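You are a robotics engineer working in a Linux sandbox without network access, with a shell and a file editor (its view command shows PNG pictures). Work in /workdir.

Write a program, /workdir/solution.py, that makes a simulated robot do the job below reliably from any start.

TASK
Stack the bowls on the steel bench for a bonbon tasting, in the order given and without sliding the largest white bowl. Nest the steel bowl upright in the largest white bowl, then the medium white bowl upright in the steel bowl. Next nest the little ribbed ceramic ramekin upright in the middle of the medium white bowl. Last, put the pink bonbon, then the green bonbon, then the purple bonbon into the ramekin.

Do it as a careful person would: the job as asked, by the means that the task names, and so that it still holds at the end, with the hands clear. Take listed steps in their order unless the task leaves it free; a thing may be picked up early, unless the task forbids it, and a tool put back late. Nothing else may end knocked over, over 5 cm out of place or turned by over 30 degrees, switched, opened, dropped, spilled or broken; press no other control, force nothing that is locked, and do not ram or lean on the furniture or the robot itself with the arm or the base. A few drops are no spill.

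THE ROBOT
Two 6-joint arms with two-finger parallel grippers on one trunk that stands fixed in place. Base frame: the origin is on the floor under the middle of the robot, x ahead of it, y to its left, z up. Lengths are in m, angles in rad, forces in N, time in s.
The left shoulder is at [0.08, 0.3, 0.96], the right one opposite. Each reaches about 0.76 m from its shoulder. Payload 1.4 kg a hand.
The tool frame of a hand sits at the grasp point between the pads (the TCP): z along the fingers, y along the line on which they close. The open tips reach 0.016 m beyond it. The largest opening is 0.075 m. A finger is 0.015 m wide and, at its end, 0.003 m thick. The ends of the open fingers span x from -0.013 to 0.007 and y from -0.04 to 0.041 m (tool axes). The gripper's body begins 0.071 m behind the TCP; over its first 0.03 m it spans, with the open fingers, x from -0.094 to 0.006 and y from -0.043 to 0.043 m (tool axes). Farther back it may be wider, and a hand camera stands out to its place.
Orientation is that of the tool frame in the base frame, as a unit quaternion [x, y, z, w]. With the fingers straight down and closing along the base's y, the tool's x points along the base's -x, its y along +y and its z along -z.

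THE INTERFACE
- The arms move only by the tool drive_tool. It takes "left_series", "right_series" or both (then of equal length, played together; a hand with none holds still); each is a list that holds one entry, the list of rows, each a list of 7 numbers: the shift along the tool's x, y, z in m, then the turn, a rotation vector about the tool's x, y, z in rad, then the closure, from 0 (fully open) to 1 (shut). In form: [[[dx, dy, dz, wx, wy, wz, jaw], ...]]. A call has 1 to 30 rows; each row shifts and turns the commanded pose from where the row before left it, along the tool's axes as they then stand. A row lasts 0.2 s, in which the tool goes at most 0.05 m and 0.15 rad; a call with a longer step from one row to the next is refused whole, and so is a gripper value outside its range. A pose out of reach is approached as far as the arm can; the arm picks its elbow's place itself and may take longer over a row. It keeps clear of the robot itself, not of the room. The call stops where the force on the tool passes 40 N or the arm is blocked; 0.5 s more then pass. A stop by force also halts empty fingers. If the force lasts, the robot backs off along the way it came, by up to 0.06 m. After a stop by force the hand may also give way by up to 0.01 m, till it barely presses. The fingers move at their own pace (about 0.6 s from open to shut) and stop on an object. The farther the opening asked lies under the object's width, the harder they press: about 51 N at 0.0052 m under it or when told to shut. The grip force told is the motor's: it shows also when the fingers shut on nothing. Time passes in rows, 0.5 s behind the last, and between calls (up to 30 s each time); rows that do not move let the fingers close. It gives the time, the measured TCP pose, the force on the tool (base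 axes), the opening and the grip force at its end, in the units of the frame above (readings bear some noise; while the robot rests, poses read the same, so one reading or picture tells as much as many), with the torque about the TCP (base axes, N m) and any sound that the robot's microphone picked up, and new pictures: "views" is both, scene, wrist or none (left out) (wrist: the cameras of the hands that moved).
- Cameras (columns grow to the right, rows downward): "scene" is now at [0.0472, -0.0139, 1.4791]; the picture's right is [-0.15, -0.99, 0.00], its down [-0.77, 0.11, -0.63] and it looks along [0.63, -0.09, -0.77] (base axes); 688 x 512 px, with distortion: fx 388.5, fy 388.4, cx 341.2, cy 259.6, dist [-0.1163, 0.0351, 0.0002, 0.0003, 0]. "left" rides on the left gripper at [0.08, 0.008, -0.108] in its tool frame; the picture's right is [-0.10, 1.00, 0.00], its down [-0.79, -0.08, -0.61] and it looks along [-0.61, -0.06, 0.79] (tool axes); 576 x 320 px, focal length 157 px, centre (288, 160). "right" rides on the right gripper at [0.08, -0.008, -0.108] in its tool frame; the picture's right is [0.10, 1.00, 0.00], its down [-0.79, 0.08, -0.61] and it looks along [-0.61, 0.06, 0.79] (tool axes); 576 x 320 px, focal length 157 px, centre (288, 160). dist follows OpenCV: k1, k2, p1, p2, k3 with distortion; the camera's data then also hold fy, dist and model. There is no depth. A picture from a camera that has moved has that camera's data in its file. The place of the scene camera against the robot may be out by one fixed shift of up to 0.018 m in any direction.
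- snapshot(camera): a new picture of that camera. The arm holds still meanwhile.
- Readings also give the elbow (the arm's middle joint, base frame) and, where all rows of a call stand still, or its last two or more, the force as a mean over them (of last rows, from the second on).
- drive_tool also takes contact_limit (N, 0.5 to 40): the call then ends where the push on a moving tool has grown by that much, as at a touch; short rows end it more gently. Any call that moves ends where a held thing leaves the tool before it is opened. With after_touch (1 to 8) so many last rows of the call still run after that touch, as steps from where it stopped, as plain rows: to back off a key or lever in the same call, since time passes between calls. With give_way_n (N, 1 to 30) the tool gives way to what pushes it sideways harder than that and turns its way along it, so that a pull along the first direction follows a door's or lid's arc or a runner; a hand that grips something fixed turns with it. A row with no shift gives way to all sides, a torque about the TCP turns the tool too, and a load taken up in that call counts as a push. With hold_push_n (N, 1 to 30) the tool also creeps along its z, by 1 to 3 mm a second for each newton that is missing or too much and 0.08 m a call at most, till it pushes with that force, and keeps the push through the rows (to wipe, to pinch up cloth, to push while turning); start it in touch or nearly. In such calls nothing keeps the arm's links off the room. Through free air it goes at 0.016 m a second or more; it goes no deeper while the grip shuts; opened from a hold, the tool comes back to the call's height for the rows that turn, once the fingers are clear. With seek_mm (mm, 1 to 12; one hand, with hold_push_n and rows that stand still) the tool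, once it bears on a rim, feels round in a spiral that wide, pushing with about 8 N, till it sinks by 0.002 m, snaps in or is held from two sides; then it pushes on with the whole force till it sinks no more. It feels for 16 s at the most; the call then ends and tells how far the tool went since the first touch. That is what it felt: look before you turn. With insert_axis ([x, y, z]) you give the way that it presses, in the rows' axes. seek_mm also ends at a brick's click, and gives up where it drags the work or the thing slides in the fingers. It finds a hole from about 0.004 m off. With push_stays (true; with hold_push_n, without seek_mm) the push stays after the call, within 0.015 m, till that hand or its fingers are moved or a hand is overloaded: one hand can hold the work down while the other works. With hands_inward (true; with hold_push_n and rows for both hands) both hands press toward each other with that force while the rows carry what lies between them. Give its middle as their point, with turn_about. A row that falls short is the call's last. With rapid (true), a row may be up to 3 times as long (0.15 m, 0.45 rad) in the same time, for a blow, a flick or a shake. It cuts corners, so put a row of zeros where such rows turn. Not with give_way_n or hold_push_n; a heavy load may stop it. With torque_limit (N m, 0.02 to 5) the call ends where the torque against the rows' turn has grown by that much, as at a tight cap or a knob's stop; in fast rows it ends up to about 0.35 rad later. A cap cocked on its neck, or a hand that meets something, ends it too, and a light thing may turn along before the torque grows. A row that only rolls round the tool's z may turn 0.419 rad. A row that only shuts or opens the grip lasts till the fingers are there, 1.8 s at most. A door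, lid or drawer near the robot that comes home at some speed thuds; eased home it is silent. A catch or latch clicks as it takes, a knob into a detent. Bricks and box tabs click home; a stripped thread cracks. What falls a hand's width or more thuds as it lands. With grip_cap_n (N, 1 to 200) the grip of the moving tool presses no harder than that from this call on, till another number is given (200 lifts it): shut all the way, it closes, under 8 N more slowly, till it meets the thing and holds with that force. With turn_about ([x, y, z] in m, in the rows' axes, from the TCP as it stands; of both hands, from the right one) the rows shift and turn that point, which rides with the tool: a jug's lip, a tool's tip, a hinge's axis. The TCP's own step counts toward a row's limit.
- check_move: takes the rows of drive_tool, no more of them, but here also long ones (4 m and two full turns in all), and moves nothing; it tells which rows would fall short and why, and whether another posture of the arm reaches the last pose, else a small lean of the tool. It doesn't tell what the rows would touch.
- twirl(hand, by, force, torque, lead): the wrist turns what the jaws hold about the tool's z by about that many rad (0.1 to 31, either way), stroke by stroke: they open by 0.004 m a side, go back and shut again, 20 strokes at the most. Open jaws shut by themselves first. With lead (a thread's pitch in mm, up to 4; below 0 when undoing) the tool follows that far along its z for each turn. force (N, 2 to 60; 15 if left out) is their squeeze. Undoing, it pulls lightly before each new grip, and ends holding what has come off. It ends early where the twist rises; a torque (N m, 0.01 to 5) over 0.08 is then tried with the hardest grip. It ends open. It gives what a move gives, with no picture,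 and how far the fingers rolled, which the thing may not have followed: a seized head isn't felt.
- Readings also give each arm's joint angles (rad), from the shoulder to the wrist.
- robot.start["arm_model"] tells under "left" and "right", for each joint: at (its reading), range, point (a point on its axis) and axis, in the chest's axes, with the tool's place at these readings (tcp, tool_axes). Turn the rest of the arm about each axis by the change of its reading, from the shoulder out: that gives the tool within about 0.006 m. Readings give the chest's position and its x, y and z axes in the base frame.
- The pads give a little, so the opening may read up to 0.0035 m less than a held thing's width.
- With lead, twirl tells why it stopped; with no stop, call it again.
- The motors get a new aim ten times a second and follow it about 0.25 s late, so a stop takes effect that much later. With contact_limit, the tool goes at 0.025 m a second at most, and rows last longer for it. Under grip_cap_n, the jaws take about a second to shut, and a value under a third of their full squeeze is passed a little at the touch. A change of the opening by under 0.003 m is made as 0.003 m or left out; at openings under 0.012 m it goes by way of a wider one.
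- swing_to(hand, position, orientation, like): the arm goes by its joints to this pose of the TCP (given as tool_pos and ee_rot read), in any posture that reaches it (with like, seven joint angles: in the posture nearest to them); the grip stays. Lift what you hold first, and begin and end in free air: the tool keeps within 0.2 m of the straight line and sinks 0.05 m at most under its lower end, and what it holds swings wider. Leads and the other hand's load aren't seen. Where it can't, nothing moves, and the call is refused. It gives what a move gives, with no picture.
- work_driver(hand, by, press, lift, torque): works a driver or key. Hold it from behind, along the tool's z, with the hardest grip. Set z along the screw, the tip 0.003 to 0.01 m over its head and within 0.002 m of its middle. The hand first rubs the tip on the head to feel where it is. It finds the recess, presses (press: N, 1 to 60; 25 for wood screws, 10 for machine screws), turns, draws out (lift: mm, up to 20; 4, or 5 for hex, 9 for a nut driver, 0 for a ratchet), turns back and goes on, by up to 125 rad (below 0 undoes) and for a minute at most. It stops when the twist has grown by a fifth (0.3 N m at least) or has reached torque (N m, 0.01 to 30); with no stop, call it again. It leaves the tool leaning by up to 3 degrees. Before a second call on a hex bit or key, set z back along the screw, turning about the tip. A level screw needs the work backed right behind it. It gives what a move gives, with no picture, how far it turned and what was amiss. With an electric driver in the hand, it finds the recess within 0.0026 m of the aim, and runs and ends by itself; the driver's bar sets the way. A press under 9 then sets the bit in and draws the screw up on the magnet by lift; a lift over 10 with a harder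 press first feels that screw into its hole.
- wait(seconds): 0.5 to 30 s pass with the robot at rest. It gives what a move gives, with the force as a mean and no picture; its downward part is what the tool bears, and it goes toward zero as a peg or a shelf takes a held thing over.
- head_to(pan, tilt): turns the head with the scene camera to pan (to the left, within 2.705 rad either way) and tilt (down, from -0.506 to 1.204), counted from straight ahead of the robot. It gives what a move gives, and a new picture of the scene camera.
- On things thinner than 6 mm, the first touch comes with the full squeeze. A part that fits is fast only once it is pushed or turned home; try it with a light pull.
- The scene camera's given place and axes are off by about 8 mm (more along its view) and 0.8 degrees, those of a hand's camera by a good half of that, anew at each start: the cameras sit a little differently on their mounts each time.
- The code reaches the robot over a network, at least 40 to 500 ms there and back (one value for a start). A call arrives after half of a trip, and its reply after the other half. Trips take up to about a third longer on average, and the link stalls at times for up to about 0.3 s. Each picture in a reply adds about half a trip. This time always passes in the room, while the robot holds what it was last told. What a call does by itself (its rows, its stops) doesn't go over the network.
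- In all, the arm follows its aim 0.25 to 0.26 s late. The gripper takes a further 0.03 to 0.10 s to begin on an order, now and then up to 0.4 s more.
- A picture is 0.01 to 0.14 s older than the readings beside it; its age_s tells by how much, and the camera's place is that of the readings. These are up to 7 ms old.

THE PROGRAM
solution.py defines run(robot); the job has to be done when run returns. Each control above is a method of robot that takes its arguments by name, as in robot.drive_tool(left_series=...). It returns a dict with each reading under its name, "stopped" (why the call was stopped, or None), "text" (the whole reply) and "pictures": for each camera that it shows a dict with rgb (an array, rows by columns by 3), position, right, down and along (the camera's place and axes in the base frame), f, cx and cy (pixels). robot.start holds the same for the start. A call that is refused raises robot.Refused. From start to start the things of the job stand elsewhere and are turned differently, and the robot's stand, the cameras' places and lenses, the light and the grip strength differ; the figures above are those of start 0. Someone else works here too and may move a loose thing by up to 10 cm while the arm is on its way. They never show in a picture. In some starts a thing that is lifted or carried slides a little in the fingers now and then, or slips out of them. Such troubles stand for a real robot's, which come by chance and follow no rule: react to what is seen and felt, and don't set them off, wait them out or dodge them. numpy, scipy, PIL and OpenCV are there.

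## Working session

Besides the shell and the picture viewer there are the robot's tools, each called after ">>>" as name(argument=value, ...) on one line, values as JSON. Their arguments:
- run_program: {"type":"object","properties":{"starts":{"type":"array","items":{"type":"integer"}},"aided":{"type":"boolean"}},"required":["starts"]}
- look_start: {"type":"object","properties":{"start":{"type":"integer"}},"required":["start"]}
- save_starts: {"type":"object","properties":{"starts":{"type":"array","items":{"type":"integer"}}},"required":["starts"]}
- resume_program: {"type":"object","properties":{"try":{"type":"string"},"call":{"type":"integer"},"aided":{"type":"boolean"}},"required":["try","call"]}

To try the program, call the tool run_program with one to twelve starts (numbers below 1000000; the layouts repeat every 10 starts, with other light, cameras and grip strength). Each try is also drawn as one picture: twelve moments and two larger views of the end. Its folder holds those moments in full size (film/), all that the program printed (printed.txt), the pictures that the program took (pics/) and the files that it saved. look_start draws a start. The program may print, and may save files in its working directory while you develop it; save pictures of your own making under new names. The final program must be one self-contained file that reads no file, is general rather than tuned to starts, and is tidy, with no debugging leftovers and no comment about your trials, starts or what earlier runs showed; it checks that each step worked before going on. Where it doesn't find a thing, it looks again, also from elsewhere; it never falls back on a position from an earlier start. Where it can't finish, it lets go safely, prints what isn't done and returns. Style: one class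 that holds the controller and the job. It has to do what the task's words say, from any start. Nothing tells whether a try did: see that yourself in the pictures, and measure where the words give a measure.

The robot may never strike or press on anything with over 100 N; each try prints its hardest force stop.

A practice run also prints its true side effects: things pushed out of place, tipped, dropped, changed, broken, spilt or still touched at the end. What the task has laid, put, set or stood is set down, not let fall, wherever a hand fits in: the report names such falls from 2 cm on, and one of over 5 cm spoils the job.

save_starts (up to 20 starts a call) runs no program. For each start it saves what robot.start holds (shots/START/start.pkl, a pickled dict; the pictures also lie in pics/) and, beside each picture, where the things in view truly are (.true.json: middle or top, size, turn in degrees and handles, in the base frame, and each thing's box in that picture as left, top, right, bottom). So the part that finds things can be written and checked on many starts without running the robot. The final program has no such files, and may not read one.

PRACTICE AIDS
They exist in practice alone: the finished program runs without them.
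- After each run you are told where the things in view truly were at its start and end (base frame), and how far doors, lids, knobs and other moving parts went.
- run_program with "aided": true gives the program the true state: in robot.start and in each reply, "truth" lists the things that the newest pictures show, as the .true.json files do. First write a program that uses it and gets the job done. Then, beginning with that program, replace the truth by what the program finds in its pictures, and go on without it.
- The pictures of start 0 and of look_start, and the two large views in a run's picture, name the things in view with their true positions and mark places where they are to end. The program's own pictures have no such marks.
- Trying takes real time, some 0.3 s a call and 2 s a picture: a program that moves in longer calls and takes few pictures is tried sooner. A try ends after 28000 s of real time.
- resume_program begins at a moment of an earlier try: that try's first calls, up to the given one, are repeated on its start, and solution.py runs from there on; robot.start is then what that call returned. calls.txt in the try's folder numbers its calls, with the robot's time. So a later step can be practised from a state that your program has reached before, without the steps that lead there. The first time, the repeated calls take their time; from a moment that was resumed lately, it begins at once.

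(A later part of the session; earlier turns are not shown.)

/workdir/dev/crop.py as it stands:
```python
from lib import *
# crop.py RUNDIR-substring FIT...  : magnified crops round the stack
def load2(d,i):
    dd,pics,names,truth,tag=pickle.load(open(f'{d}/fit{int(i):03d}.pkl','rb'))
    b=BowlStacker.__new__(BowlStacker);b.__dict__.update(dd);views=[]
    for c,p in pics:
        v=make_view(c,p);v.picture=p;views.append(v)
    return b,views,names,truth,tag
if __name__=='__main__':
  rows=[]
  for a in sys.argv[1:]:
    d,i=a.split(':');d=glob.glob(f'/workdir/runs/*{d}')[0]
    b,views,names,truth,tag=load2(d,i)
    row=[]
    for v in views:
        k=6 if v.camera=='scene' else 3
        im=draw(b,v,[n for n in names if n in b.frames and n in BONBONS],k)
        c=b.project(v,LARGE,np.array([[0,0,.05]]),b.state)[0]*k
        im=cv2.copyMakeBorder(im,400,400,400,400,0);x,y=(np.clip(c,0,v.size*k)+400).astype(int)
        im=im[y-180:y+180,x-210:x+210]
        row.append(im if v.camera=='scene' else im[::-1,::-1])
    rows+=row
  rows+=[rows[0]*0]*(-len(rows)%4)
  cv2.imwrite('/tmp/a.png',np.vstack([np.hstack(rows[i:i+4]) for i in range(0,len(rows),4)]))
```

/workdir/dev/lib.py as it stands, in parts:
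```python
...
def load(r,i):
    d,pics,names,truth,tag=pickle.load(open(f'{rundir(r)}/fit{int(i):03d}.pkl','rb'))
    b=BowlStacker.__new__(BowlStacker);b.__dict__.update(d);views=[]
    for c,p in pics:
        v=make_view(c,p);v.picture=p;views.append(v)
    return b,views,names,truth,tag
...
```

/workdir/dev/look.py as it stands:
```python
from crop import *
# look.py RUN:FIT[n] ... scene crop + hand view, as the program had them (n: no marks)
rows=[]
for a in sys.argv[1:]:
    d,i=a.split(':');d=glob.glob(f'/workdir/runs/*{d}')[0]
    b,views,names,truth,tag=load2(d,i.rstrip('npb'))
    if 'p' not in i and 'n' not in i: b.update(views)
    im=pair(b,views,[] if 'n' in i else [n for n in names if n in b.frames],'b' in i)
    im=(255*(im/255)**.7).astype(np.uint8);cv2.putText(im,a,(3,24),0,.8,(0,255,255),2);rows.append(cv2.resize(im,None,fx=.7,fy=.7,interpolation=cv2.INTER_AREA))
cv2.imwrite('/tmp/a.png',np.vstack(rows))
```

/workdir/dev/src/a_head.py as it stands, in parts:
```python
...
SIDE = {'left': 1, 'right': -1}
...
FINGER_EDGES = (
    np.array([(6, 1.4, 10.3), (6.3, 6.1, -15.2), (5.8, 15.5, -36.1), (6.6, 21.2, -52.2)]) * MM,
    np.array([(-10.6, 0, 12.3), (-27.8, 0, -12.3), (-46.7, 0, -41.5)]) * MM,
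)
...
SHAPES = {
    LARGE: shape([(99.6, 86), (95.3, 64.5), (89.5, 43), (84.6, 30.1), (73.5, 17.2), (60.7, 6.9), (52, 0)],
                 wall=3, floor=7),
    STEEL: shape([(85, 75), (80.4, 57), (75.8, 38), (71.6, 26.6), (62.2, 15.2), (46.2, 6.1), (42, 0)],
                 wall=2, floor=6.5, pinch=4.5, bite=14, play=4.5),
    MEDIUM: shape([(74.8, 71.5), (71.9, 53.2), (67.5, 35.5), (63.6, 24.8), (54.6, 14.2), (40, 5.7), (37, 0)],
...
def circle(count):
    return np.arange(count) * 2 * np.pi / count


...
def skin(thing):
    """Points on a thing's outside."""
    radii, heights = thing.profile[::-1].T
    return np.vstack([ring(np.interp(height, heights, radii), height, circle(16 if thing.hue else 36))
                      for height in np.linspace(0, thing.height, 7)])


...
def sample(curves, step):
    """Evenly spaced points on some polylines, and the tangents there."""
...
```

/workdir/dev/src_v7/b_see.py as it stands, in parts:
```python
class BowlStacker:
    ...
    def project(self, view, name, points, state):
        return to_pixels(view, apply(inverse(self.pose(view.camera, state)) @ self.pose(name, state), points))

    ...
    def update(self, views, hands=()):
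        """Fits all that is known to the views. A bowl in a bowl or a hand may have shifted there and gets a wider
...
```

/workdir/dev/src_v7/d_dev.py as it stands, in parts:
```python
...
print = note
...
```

```bash
cd /workdir/dev; sed -n '/TAKE left green/,$p' ../runs/037_start45/dev.txt | grep -E "TAKE|CLOSED|PINCHED|fit|no good" | cut -c1-230 | head -70
```

```text
[203   298s] TAKE left green bonbon pitch 44 gape 0.046 aim 0.0 narrowest 25.5
[207   305s]   fit37 lar 91/73 ste 78/- med 83/55 ram 76/- pin 100/- gre 100/100 pur 100/100 | gre err [-4.9  0.6 -0.1] tilt 0/0 rel [-93.0 431.0 -31.0] lar [ 638.0 -110.0]
[210   308s]   fit38 lar 93/93 ste 81/- med 87/- ram 73/- pin 100/- gre 100/100 pur 100/100 | gre err [-4.7  0.6 -0.1] tilt 0/0 rel [-93.0 431.0 -31.0] lar [ 638.0 -110.0]
[215   314s]   fit39 lar 93/85 ste 82/- med 83/- ram 70/- pin 100/- gre -/0x GONE pur 100/100 | gre err [-4.7  0.7 -0.1] tilt 0/0 rel [-93.0 431.0 -31.0] lar [ 638.0 -110.0]
[215   314s]     CLOSED IN along -0.7 side -0.2 up 1.2
[239   342s]     PINCHED False 25.1 F 0.0
The left hand has no good grip on the green bonbon.
[246   355s]   fit40 lar 91 ste 81 med 85 ram 70 pin 100 gre 100 pur 100 | gre err [-4.1  1.2 -0.1] tilt 0/0 rel [-95.0 427.0 -31.0] lar [ 638.0 -110.0]
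[246   355s] TAKE left green bonbon pitch 44 gape 0.046 aim 0.0 narrowest 21.5
[250   366s]   fit41 lar 93/79 ste 79/- med 82/- ram 70/- pin 100/- gre 100/100 pur 100/100 | gre err [-4.6  1.0 -0.1] tilt 0/0 rel [-95.0 427.0 -31.0] lar [ 638.0 -110.0]
[254   370s]   fit42 lar 92/93 ste 79/- med 87/- ram 73/- pin 100/- gre 100/100 pur 100/100 | gre err [-4.5  0.8 -0.1] tilt 0/0 rel [-95.0 427.0 -31.0] lar [ 638.0 -110.0]
[260   377s]   fit43 lar 93/85 ste 84/- med 83/- ram 70/- pin 100/- gre -/0x GONE pur 100/100 | gre err [-4.6  0.8 -0.1] tilt 0/0 rel [-95.0 427.0 -31.0] lar [ 638.0 -110.0]
[260   377s]     CLOSED IN along -1.3 side 0.7 up 1.0
[294   416s]     PINCHED False 21.1 F 0.5
The left hand has no good grip on the green bonbon.
[301   429s]   fit44 lar 92 ste 81 med 87 ram 70 pin 100 gre 100 pur 100 | gre err [-5.0  1.3 -0.1] tilt 0/0 rel [-95.0 424.0 -31.0] lar [ 638.0 -110.0]
[301   429s] TAKE left green bonbon pitch 44 gape 0.046 aim 0.0 narrowest 17.5
[305   440s]   fit45 lar 94/76 ste 81/- med 87/- ram 73/- pin 100/- gre 100/100 pur 100/100 | gre err [-5.1  1.2 -0.1] tilt 0/0 rel [-95.0 424.0 -31.0] lar [ 638.0 -110.0]
[309   444s]   fit46 lar 93/93 ste 81/- med 88/- ram 73/- pin 100/- gre 100/100 pur 100/100 | gre err [-4.8  1.3 -0.1] tilt 0/0 rel [-95.0 424.0 -31.0] lar [ 638.0 -110.0]
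[314   450s]   fit47 lar 96/92 ste 79/- med 83/- ram 70/- pin 100/- gre -/0x GONE pur 100/100 | gre err [-5.0  1.2 -0.1] tilt 0/0 rel [-95.0 424.0 -31.0] lar [ 638.0 -110.0]
[314   450s]     CLOSED IN along -2.1 side 0.7 up 1.2
[368   510s]     PINCHED False 16.9 F 0.1
The left hand has no good grip on the green bonbon.
[375   524s]   fit48 lar 92 ste 81 med 87 ram 73 pin 100 gre 100 pur 100 | gre err [-3.6  0.9 -0.1] tilt 0/0 rel [-96.0 418.0 -31.0] lar [ 638.0 -110.0]
[375   524s] TAKE left green bonbon pitch 44 gape 0.046 aim -0.5 narrowest 25.5
[379   536s]   fit49 lar 94/88 ste 81/- med 85/- ram 76/- pin 100/- gre 100/100 pur 100/100 | gre err [-4.4  0.2 -0.1] tilt 0/0 rel [-96.0 418.0 -31.0] lar [ 638.0 -110.0]
[383   540s]   fit50 lar 93/91 ste 79/- med 90/- ram 73/- pin 100/- gre 100/100 pur 100/100 | gre err [-4.5  0.3 -0.1] tilt 0/0 rel [-96.0 418.0 -31.0] lar [ 638.0 -110.0]
[388   545s]   fit51 lar 92/- ste 78/- med 87/- ram 73/- pin 100/- gre -/0x GONE pur 100/100 | gre err [-4.5  0.3 -0.1] tilt 0/0 rel [-96.0 418.0 -31.0] lar [ 638.0 -110.0]
[388   545s]     CLOSED IN along -1.0 side 0.5 up -1.0
[422   584s]     PINCHED False 24.7 F 0.0
The left hand has no good grip on the green bonbon.
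[430   598s]   fit52 lar 92 ste 82 med 88 ram 73 pin 100 gre 100 pur 100 | gre err [-3.9  1.1 -0.1] tilt 0/0 rel [-97.0 415.0 -31.0] lar [ 638.0 -110.0]
[430   598s] TAKE left green bonbon pitch 44 gape 0.046 aim 0.0 narrowest 21.5
[434   610s]   fit53 lar 94/83 ste 79/- med 92/- ram 73/- pin 100/- gre 100/100 pur 100/100 | gre err [-4.4  0.7 -0.1] tilt 0/0 rel [-97.0 415.0 -31.0] lar [ 638.0 -110.0]
[437   613s]   fit54 lar 93/91 ste 76/- med 87/- ram 70/- pin 100/- gre 100/100 pur 100/100 | gre err [-4.3  0.8 -0.2] tilt 0/0 rel [-97.0 415.0 -31.0] lar [ 638.0 -110.0]
[442   618s]   fit55 lar 93/- ste 79/- med 87/- ram 70/- pin 100/- gre -/0x GONE pur 100/100 | gre err [-4.4  0.7 -0.2] tilt 0/0 rel [-97.0 415.0 -31.0] lar [ 638.0 -110.0]
[442   618s]     CLOSED IN along -1.5 side 0.6 up -1.4
[500   689s]     PINCHED False 21.3 F 0.0
The left hand has no good grip on the green bonbon.
[507   702s]   fit56 lar 92 ste 79 med 87 ram 70 pin 100 gre 100 pur 100 | gre err [-3.1  0.8 -0.1] tilt 0/0 rel [-98.0 414.0 -31.0] lar [ 638.0 -110.0]
[507   702s] TAKE left green bonbon pitch 44 gape 0.046 aim 0.0 narrowest 17.5
[511   714s]   fit57 lar 95/77 ste 81/- med 88/- ram 70/- pin 100/- gre 100/100 pur 100/100 | gre err [-2.9  1.0 -0.2] tilt 0/0 rel [-98.0 414.0 -31.0] lar [ 638.0 -110.0]
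[514   717s]   fit58 lar 93/91 ste 81/- med 90/- ram 76/- pin 100/- gre 100/100 pur 100/100 | gre err [-3.0  0.8 -0.2] tilt 0/0 rel [-98.0 414.0 -31.0] lar [ 638.0 -110.0]
[520   723s]   fit59 lar 94/- ste 84/- med 87/- ram 73/- pin 100/- gre -/100 pur 100/100 | gre err [-2.9  0.8 -0.2] tilt 0/0 rel [-98.0 414.0 -31.0] lar [ 638.0 -110.0]
[520   723s]     CLOSED IN along 0.4 side 0.9 up 2.5
[594   810s]     PINCHED False 16.5 F 0.1
The left hand has no good grip on the green bonbon.
[602   824s]   fit60 lar 92 ste 81 med 85 ram 70 pin 100 gre 100 pur 100 | gre err [-3.4  1.9 -0.2] tilt 0/0 rel [-95.0 403.0 -31.0] lar [ 638.0 -110.0]
[602   824s] TAKE left green bonbon pitch 44 gape 0.046 aim 2.0 narrowest 25.5
[606   836s]   fit61 lar 94/92 ste 79/- med 85/- ram 73/- pin 100/- gre 100/100 pur 100/100 | gre err [-3.8  1.6 -0.2] tilt 0/0 rel [-95.0 403.0 -31.0] lar [ 638.0 -110.0]
[610   840s]   fit62 lar 93/77 ste 84/- med 87/- ram 70/- pin 100/- gre 100/100 pur 100/100 | gre err [-3.8  1.2 -0.2] tilt 0/0 rel [-95.0 403.0 -31.0] lar [ 638.0 -110.0]
[615   845s]   fit63 lar 93/- ste 82/- med 80/- ram 76/- pin 100/- gre -/100 pur 100/100 | gre err [-3.8  1.3 -0.2] tilt 0/0 rel [-95.0 403.0 -31.0] lar [ 638.0 -110.0]
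[615   845s]     CLOSED IN along 0.5 side -0.1 up -0.4
[681   923s]     PINCHED False 24.9 F 0.1
The left hand has no good grip on the green bonbon.
[689   937s]   fit64 lar 92 ste 82 med 85 ram 76 pin 100 gre 100 pur 100 | gre err [-2.8  1.7 -0.2] tilt 0/0 rel [-98.0 398.0 -31.0] lar [ 638.0 -110.0]
[689   937s] TAKE left green bonbon pitch 44 gape 0.046 aim 4.1 narrowest 25.5
[693   949s]   fit65 lar 95/84 ste 82/- med 83/- ram 70/- pin 100/- gre 100/100 pur 100/100 | gre err [-3.7  1.2 -0.2] tilt 0/0 rel [-98.0 398.0 -31.0] lar [ 638.0 -110.0]
[697   953s]   fit66 lar 94/83 ste 78/- med 83/- ram 76/- pin 100/- gre 100/100 pur 100/100 | gre err [-3.7  1.1 -0.2] tilt 0/0 rel [-98.0 398.0 -31.0] lar [ 638.0 -110.0]
[702   958s]   fit67 lar 93/- ste 81/- med 83/- ram 76/- pin 100/- gre -/100 pur 100/100 | gre err [-3.6  1.1 -0.2] tilt 0/0 rel [-98.0 398.0 -31.0] lar [ 638.0 -110.0]
[702   958s]     CLOSED IN along -1.1 side -0.1 up -1.2
[736  1000s]     PINCHED False 24.5 F 0.0
The left hand has no good grip on the green bonbon.
[743  1014s]   fit68 lar 91 ste 79 med 87 ram 70 pin 100 gre 100 pur 100 | gre err [-2.5  0.7 -0.2] tilt 0/0 rel [-101.0  394.0  -31.0] lar [ 638.0 -110.0]
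[743  1014s] TAKE left green bonbon pitch 44 gape 0.046 aim 4.6 narrowest 25.5
[747  1025s]   fit69 lar 94/92 ste 81/- med 87/- ram 73/- pin 100/- gre 100/100 pur 100/100 | gre err [-3.1  0.3 -0.2] tilt 0/0 rel [-101.0  394.0  -31.0] lar [ 638.0 -110.0]
[750  1028s]   fit70 lar 93/92 ste 81/- med 87/- ram 73/- pin 100/- gre 100/100 pur 100/100 | gre err [-3.0  0.0 -0.2] tilt 0/0 rel [-101.0  394.0  -31.0] lar [ 638.0 -110.0]
[757  1036s]   fit71 lar 94/- ste 82/- med 83/- ram 73/- pin 100/- gre -/100 pur 100/100 | gre err [-3.0 -0.0 -0.2] tilt 0/0 rel [-101.0  394.0  -31.0] lar [ 638.0 -110.0]
[757  1036s]     CLOSED IN along -1.2 side 1.4 up -0.5
[783  1066s]     PINCHED False 24.7 F 0.0
```

```bash
cd /workdir/dev; sed -n '/TAKE left green/,$p' ../runs/037_start47/dev.txt | cut -c1-220 | head -60
```

```text
[203   282s] TAKE left green bonbon pitch 44 gape 0.046 aim 0.0 narrowest 25.5
[204   283s]     jaws l 46.0 -> 45.7 F 0.0 moved [0.0 0.0 0.0]
[205   289s]     move l to [565.0 364.2 984.6] miss [-1.3 -1.1  0.7] 0.1deg lean 0 calls 1 bias [-1 -1 -8  6  0 -2]
[207   289s]   fit37 lar 91/80 ste 72/- med 91/77 ram 62/- pin 100/- gre 100/100 pur 100/100 | gre err [ 7.2  3.3 -0.1] tilt 0/0 rel [-102.0  377.0  -31.0] lar [690.0 -10.0]
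[209   293s]     move l to [572.3 359.8 945.6] miss [ 0.1  1.2 -0.4] 0.2deg lean 0 calls 2 bias [ 2 -4 -7  5  5  3]
[211   293s]   fit38 lar 93/82 ste 58/- med 91/- ram 59/- pin 100/- gre 100/100 pur 100/100 | gre err [ 7.0  2.9 -0.1] tilt 0/0 rel [-102.0  377.0  -31.0] lar [690.0 -10.0]
[214   298s]     move l to [577.6 356.3 922.3] miss [-1.6 -0.2 -0.5] 0.2deg lean 0 calls 3 bias [  0   4 -12   7  -1   1]
[215   300s]     move l to [577.6 356.3 911.3] miss [-0.4 -0.7  4.7] 0.2deg lean 0 calls 1 bias [ -1   9 -11   3  -2   0]
[216   301s]     ease, moved [-0.3 -0.2  0.2] bias [ 0.3 12.7 -6.3 15.7  3.6  1.3]
[218   301s]   fit39 lar 93/85 ste 66/- med 91/- ram 59/- pin 100/- gre -/100 pur 100/100 | gre err [ 7.0  2.9 -0.1] tilt 0/0 rel [-102.0  377.0  -31.0] lar [690.0 -10.0]
[218   301s]     CLOSED IN along -0.6 side -1.1 up -0.5
[236   321s]     jaws l 29.3 -> 28.1 F 1.5 moved [-0.1 -0.2 -0.0]
[237   322s]     ease, moved [-0.3 -0.4  1.1] bias [  0.3   4.3 -12.0   6.7  -0.8   1.3]
[242   328s]     jaws l 28.9 -> 27.4 F 1.6 moved [-0.0 -0.1  0.1]
[243   329s]     ease, moved [-0.2 -0.1 -0.1] bias [  0.3   4.3 -12.0   6.7  -0.8   1.3]
[244   331s]     PINCHED True 27.4 F 1.9
[246   333s]     move l to [576.4 354.4 934.7] miss [ 1.3  0.3 -0.0] 0.3deg lean 0 calls 2 bias [  1   1 -13   4  -3   2]
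[248   333s]   fit40 lar 93/88 ste 68/- med 93/- ram 62/- pin 100/- gre -/100 pur 100/100 | gre err [7.3 1.3 0.7] tilt 0/0 rel [-102.0  376.0  -12.0] lar [690.0 -10.0]
[248   333s] LAY left green bonbon [540.0  40.0 900.0]
[248   333s]   release cost 0.3 at [0.0 0.0 0.0] tilt 0
[249   339s]     move l to [537.8  48.6 929.3] miss [ 0.6 -1.7  2.0] 0.1deg lean 0 calls 1 bias [ 0 -2 -3 -1 -5  0]
[251   339s]   fit41 lar 91/81 ste 66/- med 97/- ram 66/- pin 100/- gre -/100 pur -/100 | gre err [0.8 3.2 1.8] tilt 0/1 rel [-144.0   56.0  -19.0] lar [690.0 -10.0]
[251   339s]   release cost 0.3 at [0.0 0.0 0.0] tilt 0
[253   342s]     move l to [537.6  48.6 931.2] miss [ 0.5  0.4 -2.0] 0.3deg lean 0 calls 2 bias [-1 -7 -3  2 -3 -1]
[254   344s]     move l to [537.6  48.6 929.1] miss [ 0.8 -0.7  0.2] 0.1deg lean 0 calls 1 bias [ -2 -10   3  -1  -3  -1]
[256   344s]   fit42 lar 92/90 ste 67/- med 95/- ram 59/- pin 100/- gre -/100 pur -/100 | gre err [0.6 2.5 2.2] tilt 0/0 rel [-141.0   64.0  -21.0] lar [690.0 -10.0]
[256   344s]   release cost 0.3 at [0.0 0.0 0.0] tilt 0
[257   346s]     move l to [537.5  48.6 929.1] miss [ 0.2 -0.6  0.8] 0.1deg lean 0 calls 1 bias [ -2 -10   4  -1  -4  -3]
[260   349s]     move l to [537.5  48.6 929.9] miss [-0.8 -0.2 -1.8] 0.2deg lean 0 calls 3 bias [-4 -9 -6  5 -6 -5]
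[262   349s]   fit43 lar 87/96 ste 72/- med 97/- ram 59/- pin 100/- gre -/100 pur -/100 | gre err [1.2 2.8 2.6] tilt 0/0 rel [-142.0   65.0  -21.0] lar [690.0 -10.0]
[264   353s]     move l to [536.9  48.5 917.0] miss [ 0.6 -0.4  0.6] 0.6deg lean 0 calls 2 bias [-3 -9 -1  2 -6 -1]
[265   354s]     ease, moved [0.3 0.8 0.2] bias [-1.6 -4.6 -0.3  1.2 -2.8 -0.6]
[266   355s]     jaws l 34.0 -> 34.2 F 0.0 moved [-0.2 -0.5  0.1]
[266   355s]     let go, moved [0.1 0.3 0.3]
   !! 267 drive_tool None {'heard': 'thud, thud'}
[267   359s]     move l to [ 531.1   66.3 1005.8] miss [-0.6 -0.4 -7.3] 1.0deg lean 0 calls 1 bias [-2 -4 -6  3 -4 -3]
[269   359s]   fit44 lar 90/70 ste 64/80 med 95/80 ram 66/- pin 100/- gre 0x/0x GONE pur 100/100 | gre err [315.9 -76.5 901.8] tilt 0/108 rel [-456.0  145.0 -933.0] lar [690.0 -10.0]
The green bonbon is not seen where it was expected.
[269   359s] GO ON
[270   362s]     ease, moved [ 0.1 -0.2 -0.1] bias [-0.8 -1.8 -2.8  1.3 -2.1 -1.5]
[271   363s]     jaws l 39.2 -> 39.2 F 0.1 moved [-0.3 -0.7  0.1]
[271   363s]     let go, moved [-0.2 -0.9 -0.0]
[272   365s]     move l to [ 528.2   72.0 1037.3] miss [-0.4  0.2  0.7] 0.2deg lean 2 calls 1 bias [-1 -1  4 -3 -2 -1]
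[274   374s]     move l to [ 250.0  550.0 1100.0] miss [-1.1 -1.4 -4.7] 0.6deg lean 0 calls 2 bias [-1  2 -8  1 -2  3]
[275   374s]   fit45 lar 89 ste 70 med 96 ram 62 pin 100 pur 100
[275   374s] PEER in_bowls right
[277   384s]     move r to [ 662.5  -36.7 1090.2] miss [-0.0 -1.3 -0.9] 0.5deg lean 24 calls 2 bias [-1 -9 10 -8 -1 -3]
[279   384s]   fit46 lar 94/88 ste 68/84 med 95/77 ram 67/94 pin 100/100 pur 100/-
[281   394s]     move r to [ 250.0 -550.0 1100.0] miss [-1.1 -2.3  0.1] 0.4deg lean 0 calls 2 bias [ 2 -8  9 -5  0  1]
[284   396s]   fit47 lar 94 ste 82 med 87 ram 72 pin 100 pur 100
[289   402s]   fit48 lar 91 ste 73 med 91 ram 59 pin 100 pur 100
[291   406s] PEER on_bench left
[292   411s]     move l to [ 520.0  300.0 1100.0] miss [ 0.6  0.2 -1.0] 0.4deg lean 0 calls 1 bias [-1  0 -5  0 -4  0]
[294   411s]   fit49 lar 91/79 ste 70/41x med 87/67 ram 66/33x pin 100/- pur 100/100
[294   411s]   fit50 lar 91/79 ste 71/44x med 87/67 ram 66/33x pin 100/- gre 0x/100 pur 100/100 | gre err [ 208.2 -752.8  901.8] tilt 0/108 rel [-456.0  145.0 -933.0] lar [690.0 -10.0]
[295   418s]     move l to [ 250.0  550.0 1100.0] miss [ 0.8  1.0 -2.2] 0.4deg lean 0 calls 1 bias [ 0 -3 -7  2 -1  1]
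[295   418s] PEER on_bench right
[296   424s]     move r to [ 520.0 -300.0 1100.0] miss [-1.0 -0.3  4.2] 0.6deg lean 0 calls 1 bias [ 3 -4  9 -4  0  1]
[298   424s]   fit51 lar 90/92 ste 73/59 med 89/55 ram 62/73 pin 100/- pur 100/100
[299   430s]     move r to [ 250.0 -550.0 1100.0] miss [0.7 0.2 1.7] 0.2deg lean 0 calls 1 bias [ 1 -7 16 -9 -1  1]
```

```bash
cd /workdir/dev; sed -n '/TAKE left medium/,$p' ../runs/037_start46/dev.txt | cut -c1-220 | head -62
```

```text
[ 55    81s] TAKE left medium white bowl pitch 64 gape 0.032 aim 0.0 narrowest 0.0
[ 56    85s]     jaws l 32.0 -> 32.4 F 0.0 moved [-1.0 -0.8  1.3]
[ 57    88s]     move l to [ 582.9  175.2 1034.7] miss [0.1 1.6 1.0] 0.4deg lean 0 calls 1 bias [ 0 -3  1 -2  0 -2]
[ 59    88s]   fit12 lar 99/79 ste 75/68 med 87/87 pin 100/- gre 100/- pur 100/- | med err [-2.9  1.7  0.2] tilt 0/0 rel [ 32.0 217.0  -8.0] lar [638.0 -10.0]
[ 61    92s]     move l to [594.8 170.1 996.9] miss [-1.6  1.3 -0.4] 0.1deg lean 0 calls 2 bias [ 3  0 -5 -1  4  0]
[ 63    92s]   fit13 lar 98/79 ste 76/- med 79/71 pin 100/- gre 100/- pur 100/100 | med err [-2.7  1.9  0.2] tilt 0/0 rel [ 32.0 217.0  -8.0] lar [638.0 -10.0]
[ 67    98s]     move l to [604.1 166.3 968.6] miss [-0.8  0.5 -0.5] 0.3deg lean 0 calls 4 bias [ 3  2 -1  0  3  2]
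[ 69    98s]   fit14 lar 98/74 ste 76/- med 86/82 pin 100/- gre 100/100 pur 100/100 | med err [-2.8  1.6  0.2] tilt 0/0 rel [ 32.0 217.0  -8.0] lar [638.0 -10.0]
[ 69    98s]     CLOSED IN along -1.5 side -0.9 up -0.4
[ 70   100s]     jaws l 0.0 -> 5.5 F 52.4 moved [0.9 0.1 1.1]
[ 72   102s]     move l to [603.4 166.6 994.3] miss [-0.5  0.6 -0.6] 0.2deg lean 0 calls 2 bias [  3 -12 -15 -32  -1  -9]
[ 74   102s]   fit15 lar 97/71 ste 77/- med 84/81 pin 100/- gre 100/- pur 100/100 | med err [-2.8  1.1 -0.1] tilt 3/3 rel [ 30.0 213.0  12.0] lar [638.0 -10.0]
[ 74   102s] LAY left medium white bowl steel bowl
[ 74   102s]   release cost 1.4 at [3.5 0.0 4.1] tilt 0
   !! 75 drive_tool stopped in row 10 (left hand): the held thing left the tool; the commanded pose is now the measured one {}
The left arm stopped: stopped in row 10 (left hand): the held thing left the tool; the commanded pose is now the measured one
[ 76   107s] GO ON
[ 77   108s]     ease, moved [ 2.3 -1.1  4.7] bias [  1.3  -5.8  -7.5 -16.1  -0.7  -4.3]
[ 78   109s]     jaws l 5.0 -> 5.9 F 0.1 moved [-0.4 -0.1 -0.4]
[ 78   109s]     let go, moved [ 1.9 -1.2  4.3]
[ 79   111s]     move l to [ 575.9   52.8 1134.4] miss [-0.4  0.1 -3.8] 0.3deg lean 0 calls 1 bias [ 0  2 -9  5 -1 -1]
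[ 81   120s]     move l to [ 250.0  550.0 1100.0] miss [-0.7 -0.5  2.1] 0.1deg lean 0 calls 2 bias [ 0  2 -4  1 -2 -1]
[ 82   120s]   fit16 lar 81 ste 71 ram 88 pin 100 gre 100 pur 100
[ 82   120s] PEER in_bowls right
[ 84   129s]     move r to [ 614.4  -18.1 1090.2] miss [-4.4 -0.5  1.2] 0.5deg lean 16 calls 2 bias [ -4  16 -42  25  -5   3]
[ 86   129s]   fit17 lar 89/78 ste 85/82 ram 85/- pin -/100 gre 100/- pur 100/100
[ 88   139s]     move r to [ 250.0 -550.0 1100.0] miss [ 2.1 -3.6  1.9] 0.5deg lean 0 calls 2 bias [ -3  10 -34  25  -1   7]
[ 91   142s]   fit18 lar 94 ste 74 ram 88 pin 100 gre 100 pur 100
[ 96   148s]   fit19 lar 89 ste 77 ram 81 pin 100 gre 100 pur 100
[ 98   152s] PEER on_bench left
[ 99   157s]     move l to [ 520.0  300.0 1100.0] miss [0.0 2.6 1.4] 0.4deg lean 0 calls 1 bias [ 4  2 -3  0  3  0]
[101   157s]   fit20 lar 94/62 ste 82/56 ram 85/100 pin 100/- gre 100/100 pur 100/100
[102   163s]     move l to [ 250.0  550.0 1100.0] miss [-0.1  1.6  1.3] 0.4deg lean 0 calls 1 bias [5 1 1 0 2 3]
[102   163s] PEER on_bench right
[103   168s]     move r to [ 520.0 -300.0 1100.0] miss [-2.0  1.4  3.1] 0.2deg lean 0 calls 1 bias [ -4  13 -33  23  -3   5]
[105   168s]   fit21 lar 91/90 ste 80/70 ram 85/82 pin 100/100 gre 100/100 pur 100/100
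[106   174s]     move r to [ 250.0 -550.0 1100.0] miss [ 0.9 -1.6  5.2] 0.5deg lean 0 calls 1 bias [ -4   9 -19  17  -2   7]
Not found: medium white bowl.
[106   174s] GO ON
[107   174s]   fit22 lar 93 ste 78 ram 85 pin 100 gre 100 pur 100
[107   174s] PEER in_bowls right
[109   184s]     move r to [ 613.9  -19.5 1090.2] miss [-3.8 -0.6 -8.2] 1.0deg lean 16 calls 2 bias [ -5  20 -49  27  -4   5]
[111   184s]   fit23 lar 90/78 ste 86/83 ram 88/- pin -/100 gre 100/- pur 100/100
[111   184s]   fit24 lar 90/79 ste 86/86 med 67/84 ram 88/- pin -/100 gre 100/- pur 100/100 | med err [ -17.8 -154.2    2.2] tilt 9/45 rel [ 16.0 149.0  11.0] lar [639.0 -16.0]
[113   194s]     move r to [ 250.0 -550.0 1100.0] miss [ 1.2 -3.9  4.7] 0.3deg lean 0 calls 2 bias [ -1  10 -30  19   1   8]
[113   194s] TAKE left ramekin pitch 56 gape 0.032 aim 0.0 narrowest 0.0
[114   196s]     jaws l 32.0 -> 32.0 F 0.1 moved [-0.2 -0.2 -0.2]
[115   202s]     move l to [ 557.0  377.9 1012.2] miss [ 0.1 -1.0 -1.0] 0.6deg lean 0 calls 1 bias [ 3 -2  6 -7  0  2]
[117   202s]   fit25 lar 96/38x ste 77/- med 51/38x ram 91/82 pin 100/- gre 100/100 pur 100/0x | ram err [-3.6  2.0 -0.3] tilt 0/0 rel [-29.0 415.0 -20.0] lar [639.0 -16.0]
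[118   206s]     move l to [566.9 374.0 973.6] miss [-0.2 -1.0  0.4] 0.4deg lean 0 calls 1 bias [  4  -3   8 -10   3   3]
[120   206s]   fit26 lar 94/56 ste 75/- med 49/13x ram -/81 pin 100/- gre 100/100 pur 100/0x | ram err [-3.8  1.6 -0.2] tilt 0/0 rel [-29.0 415.0 -20.0] lar [639.0 -16.0]
[124   212s]     move l to [574.0 370.8 944.8] miss [-1.1 -0.1 -1.7] 0.5deg lean 0 calls 4 bias [ 2 -4  4 -1  1  3]
[126   212s]   fit27 lar 93/56 ste 75/- med 51/17x ram -/79 pin 100/- gre 100/100 pur 100/0x | ram err [-3.7  1.7 -0.2] tilt 0/0 rel [-29.0 415.0 -20.0] lar [639.0 -16.0]
[127   215s]     move l to [574.2 370.8 944.8] miss [-0.7  0.0 -0.4] 0.1deg lean 0 calls 1 bias [ 2 -3  1  0  0  2]
[129   215s]   fit28 lar 94/50 ste 77/- med 45/15x ram -/69 pin 100/- gre 100/100 pur 100/0x | ram err [-4.0  2.0 -0.1] tilt 0/0 rel [-29.0 415.0 -20.0] lar [639.0 -16.0]
[129   215s]     CLOSED IN along -0.1 side -1.3 up -0.9
[130   217s]     jaws l 0.0 -> 5.9 F 51.9 moved [0.4 0.1 0.4]
[131   219s]     move l to [573.7 370.3 969.4] miss [-0.8 -0.3 -1.0] 0.5deg lean 0 calls 1 bias [  2 -18  -8 -28  -5  -4]
[133   219s]   fit29 lar 94/53 ste 77/- med 52/7x ram 36x/57 pin 100/- gre 100/100 pur 100/0x | ram err [-3.8  0.9 -0.6] tilt 3/1 rel [-30.0 411.0   2.0] lar [639.0 -16.0]
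[133   219s] LAY left ramekin medium white bowl
[133   219s]   release cost 0.6 at [0.0 0.0 2.6] tilt 0
[134   228s]     move l to [ 596.0  -30.4 1033.2] miss [-3.0  1.5 -4.0] 0.8deg lean 0 calls 1 bias [  3 -12 -22 -26  -3  -5]
```

```bash
cd /workdir/dev; cat zoom.py; python look.py 037_start45:39n 037_start45:43 037_start45:63; cp /tmp/a.png /tmp/b.png;  python look.py 037_start46:15 037_start46:16n 037_start46:17n 037_start46:24
```

```text
from crop import *
# zoom.py RUN:FIT ... the fingertips in the hand view, enlarged
tiles=[]
for a in sys.argv[1:]:
    d,i=a.split(':');d=glob.glob(f'/workdir/runs/*{d}')[0]
    dd,pics,names,truth,tag=pickle.load(open(f'{d}/fit{int(i):03d}.pkl','rb'))
    im=pics[-1][1]["rgb"][::-1,::-1][130:205,233:343]
    im=cv2.resize((255*(im/255)**.6).astype(np.uint8)[...,::-1],None,fx=4,fy=4,interpolation=cv2.INTER_CUBIC)
    cv2.putText(im,a,(3,20),0,.6,(0,255,255),2);tiles.append(im)
while len(tiles)%3: tiles.append(tiles[0]*0)
cv2.imwrite('/tmp/a.png',np.vstack([np.hstack(tiles[k:k+3]) for k in range(0,len(tiles),3)]))
```

View /tmp/b.png

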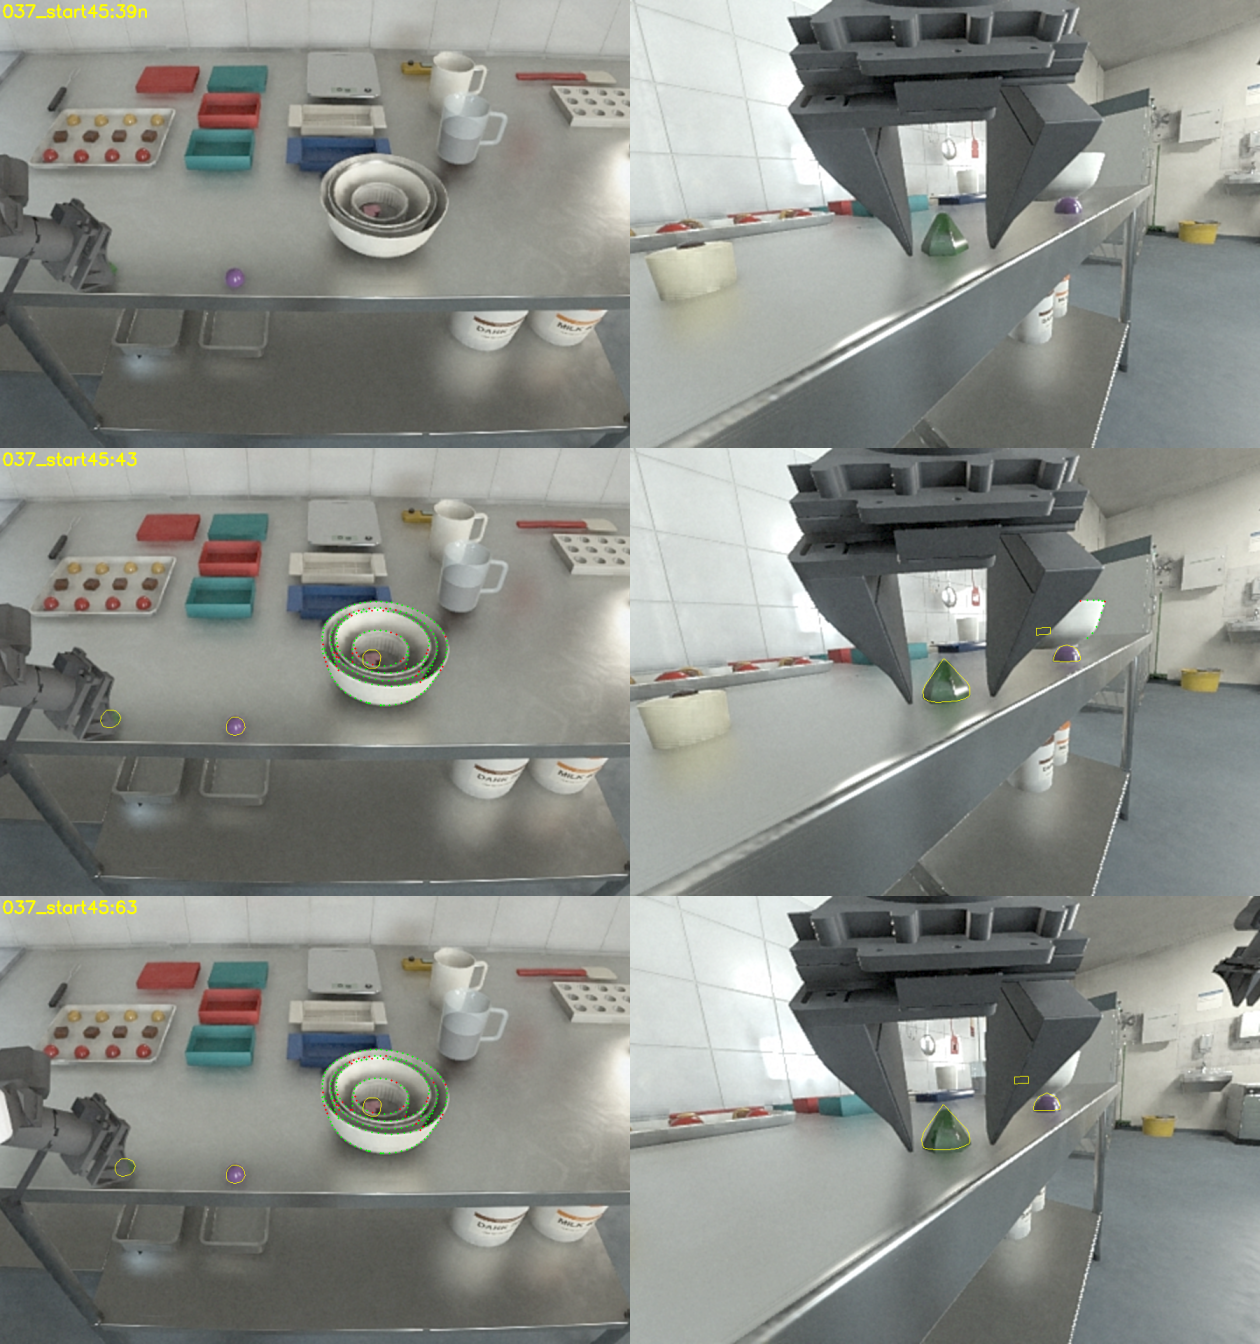

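View /tmp/a.png

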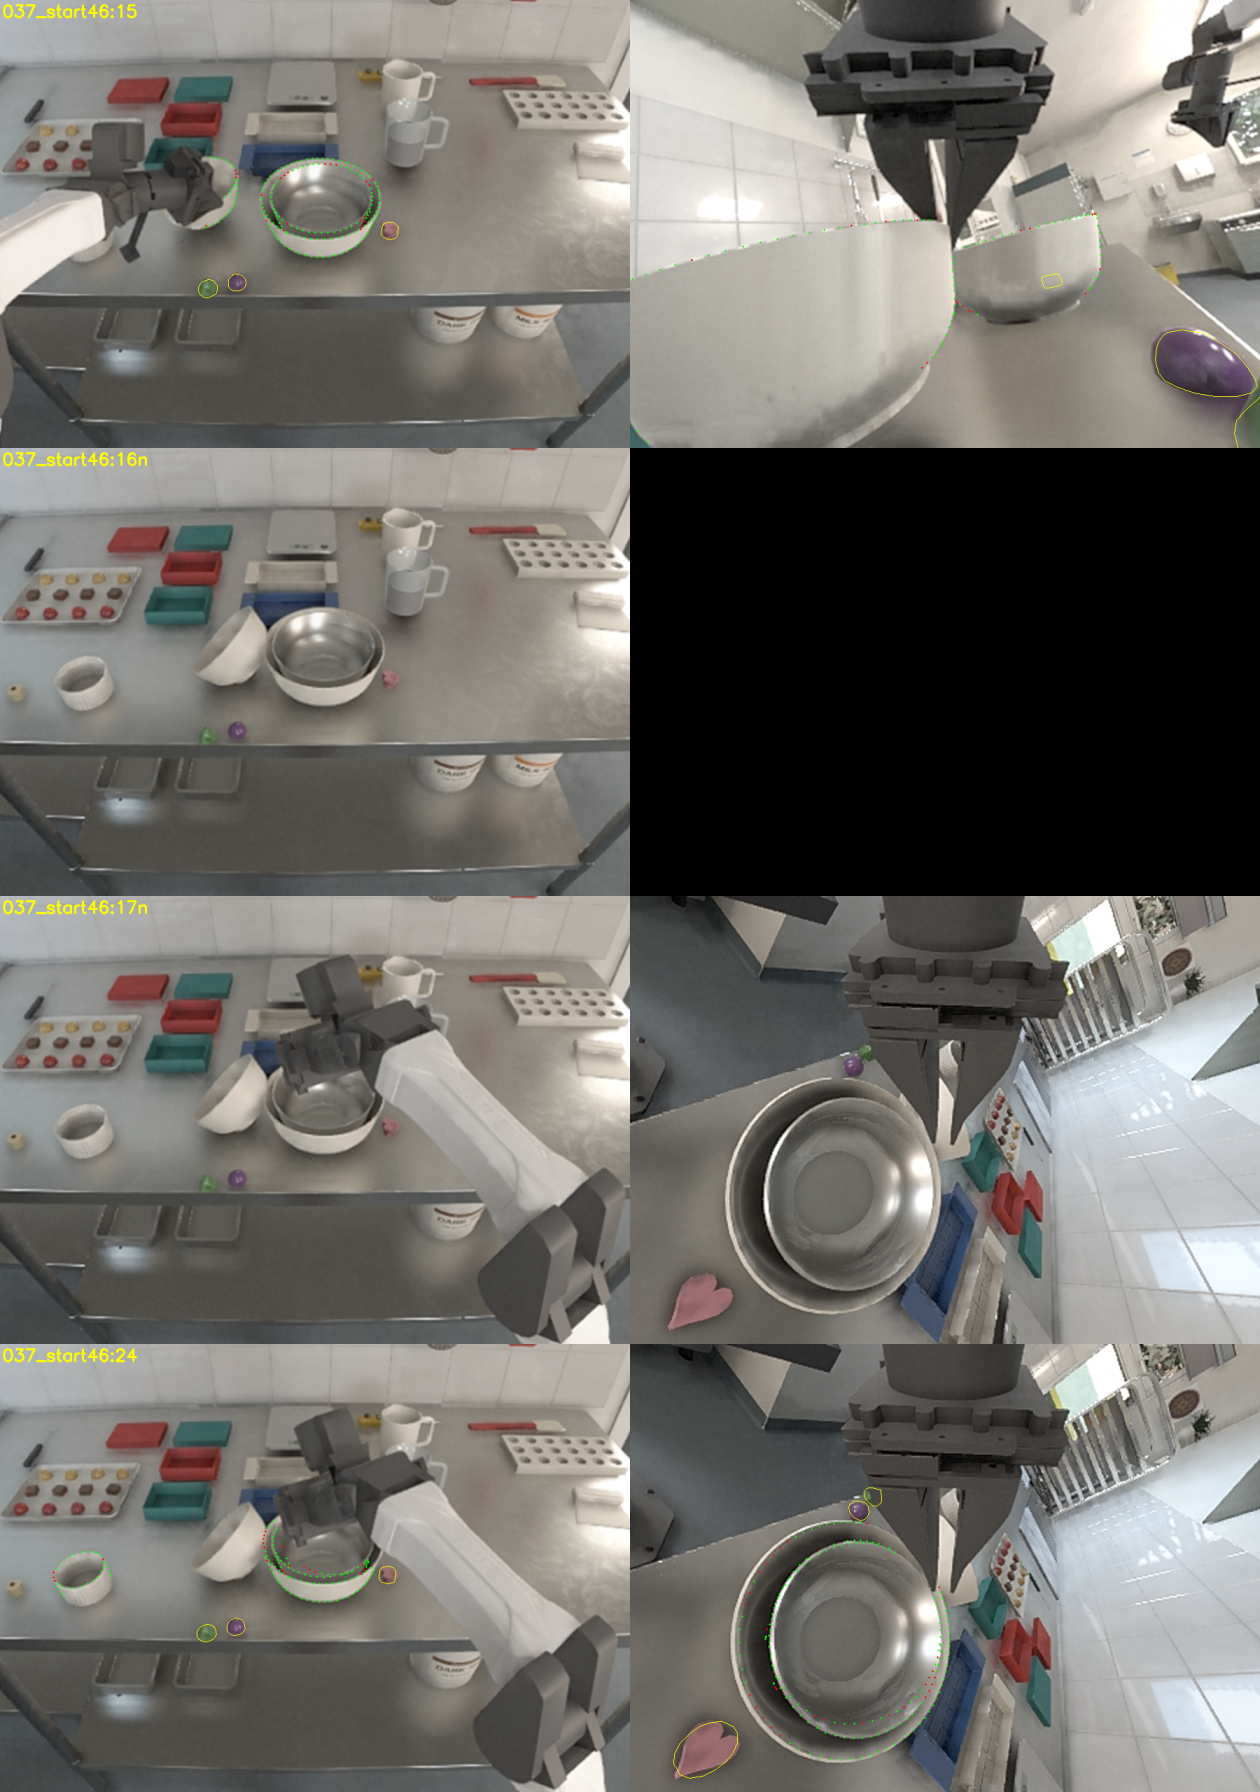

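```bash
cd /workdir/dev; cat crop.py; cat > fz.py <<'E'
from crop import *
# fz.py RUN:FIT ... model finger edges (red) and bonbon (yellow) on the enlarged hand view
tiles=[]
for a in sys.argv[1:]:
    d,i=a.split(':');d=glob.glob(f'/workdir/runs/*{d}')[0]
    b,views,names,truth,tag=load2(d,i)
    hands=[n for n in names if n in SIDE]
    b.update(views,hands); v=views[-1]; hand=v.camera.split()[0]
    K=3; x0,y0,w,h=218,105,140,125
    dd,pics,*_=pickle.load(open(f'{d}/fit{int(i):03d}.pkl','rb'))
    im=pics[-1][1]["rgb"][y0:y0+h,x0:x0+w]
    im=np.ascontiguousarray(cv2.resize((255*(im/255)**.6).astype(np.uint8)[...,::-1],None,fx=K,fy=K,interpolation=cv2.INTER_CUBIC))
    edges=[e+Y*b.arms[hand].opening/2 for e in FINGER_EDGES]
    pts,_=sample(edges+[e*[1,-1,1] for e in edges],0.003)
    for p in b.project(v,hand,pts,b.state): cv2.circle(im,tuple(np.rint((p-[x0,y0]+.5)*K-.5).astype(int).tolist()),1,(0,0,255),-1)
    if tag in BONBONS and tag in b.frames:
        p=(b.project(v,tag,skin(SHAPES[tag]),b.state)-[x0,y0]+.5)*K-.5
        cv2.polylines(im,[cv2.convexHull(np.rint(p).astype(np.int32))],True,(0,255,255))
    im=np.ascontiguousarray(im[::-1,::-1]); cv2.putText(im,a,(3,20),0,.6,(0,255,255),2);tiles.append(im)
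    s=b.state[b.slot[v.camera]]; print(a,hand,np.round(np.degrees(s[:3]),2),np.round(s[3:]*1e3,1))
while len(tiles)%3: tiles.append(tiles[0]*0)
cv2.imwrite('/tmp/a.png',np.vstack([np.hstack(tiles[k:k+3]) for k in range(0,len(tiles),3)]))
E
grep -hE "fit[0-9]+ .*(lef|rig) " ../runs/037_start4[258]/dev.txt | cut -c1-120; python fz.py 037_start45:11 037_start45:39 037_start45:63 037_start42:2 037_start42:40 037_start42:74  037_start48:11 037_start48:55 037_start48:69
```

```text
from lib import *
# crop.py RUNDIR-substring FIT...  : magnified crops round the stack
def load2(d,i):
    dd,pics,names,truth,tag=pickle.load(open(f'{d}/fit{int(i):03d}.pkl','rb'))
    b=BowlStacker.__new__(BowlStacker);b.__dict__.update(dd);views=[]
    for c,p in pics:
        v=make_view(c,p);v.picture=p;views.append(v)
    return b,views,names,truth,tag
if __name__=='__main__':
  rows=[]
  for a in sys.argv[1:]:
    d,i=a.split(':');d=glob.glob(f'/workdir/runs/*{d}')[0]
    b,views,names,truth,tag=load2(d,i)
    row=[]
    for v in views:
        k=6 if v.camera=='scene' else 3
        im=draw(b,v,[n for n in names if n in b.frames and n in BONBONS],k)
        c=b.project(v,LARGE,np.array([[0,0,.05]]),b.state)[0]*k
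        im=cv2.copyMakeBorder(im,400,400,400,400,0);x,y=(np.clip(c,0,v.size*k)+400).astype(int)
        im=im[y-180:y+180,x-210:x+210]
        row.append(im if v.camera=='scene' else im[::-1,::-1])
    rows+=row
  rows+=[rows[0]*0]*(-len(rows)%4)
  cv2.imwrite('/tmp/a.png',np.vstack([np.hstack(rows[i:i+4]) for i in range(0,len(rows),4)]))
[ 10    16s]   fit2 lar 95/90 ste -/80 med 89/67 ram 98/92 gre 100/100 pur 100/100 rig -/55
[ 53    76s]   fit11 lar 97/90 ste 83/80 med -/91 ram 100/85 pin 100/100 gre 100/100 pur 100/100 lef -/49 | ste err [-1.
[ 10    16s]   fit2 lar 94/98 ste 70/87 med 94/68 ram 94/69 pin 100/100 gre 100/100 pur 100/100 rig -/89
[ 51    82s]   fit11 lar 95/87 ste 75/73 med 59/90 ram -/79 pin 100/100 pur 100/- lef -/45 | ste err [-2.1  0.0  0.4] ti
[ 10    17s]   fit2 lar 92/94 ste -/74 med 93/74 ram 94/63 pin 100/100 gre 100/100 pur 100/100 rig -/93
[ 53    82s]   fit11 lar 97/89 ste 78/73 med -/76 pin 100/100 pur -/100 lef -/91 | ste err [-1.4 -0.3 -0.3] tilt 0/0 rel
037_start45:11 left [0.11 0.03 0.11] [ 0.4 -1.8 -0. ]
037_start45:39 left [0.1  0.   0.16] [ 0.7 -2.6  1.4]
037_start45:63 left [0.1  0.   0.17] [ 0.7 -2.6  1.4]
037_start42:2 right [-0.13 -0.19 -0.15] [-4.5  2.8  3.4]
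037_start42:40 right [-0.15 -0.1  -0.12] [-4.5  2.5  4.6]
037_start42:74 right [-0.14 -0.1  -0.11] [-4.4  2.5  4.7]
037_start48:11 left [ 0.02 -0.09 -0.06] [-0.5 -0.6 -8.6]
037_start48:55 left [ 0.03 -0.05 -0.02] [-0.6 -0.5 -8.8]
037_start48:69 left [ 0.03 -0.05 -0.02] [-0.6 -0.5 -8.8]
```

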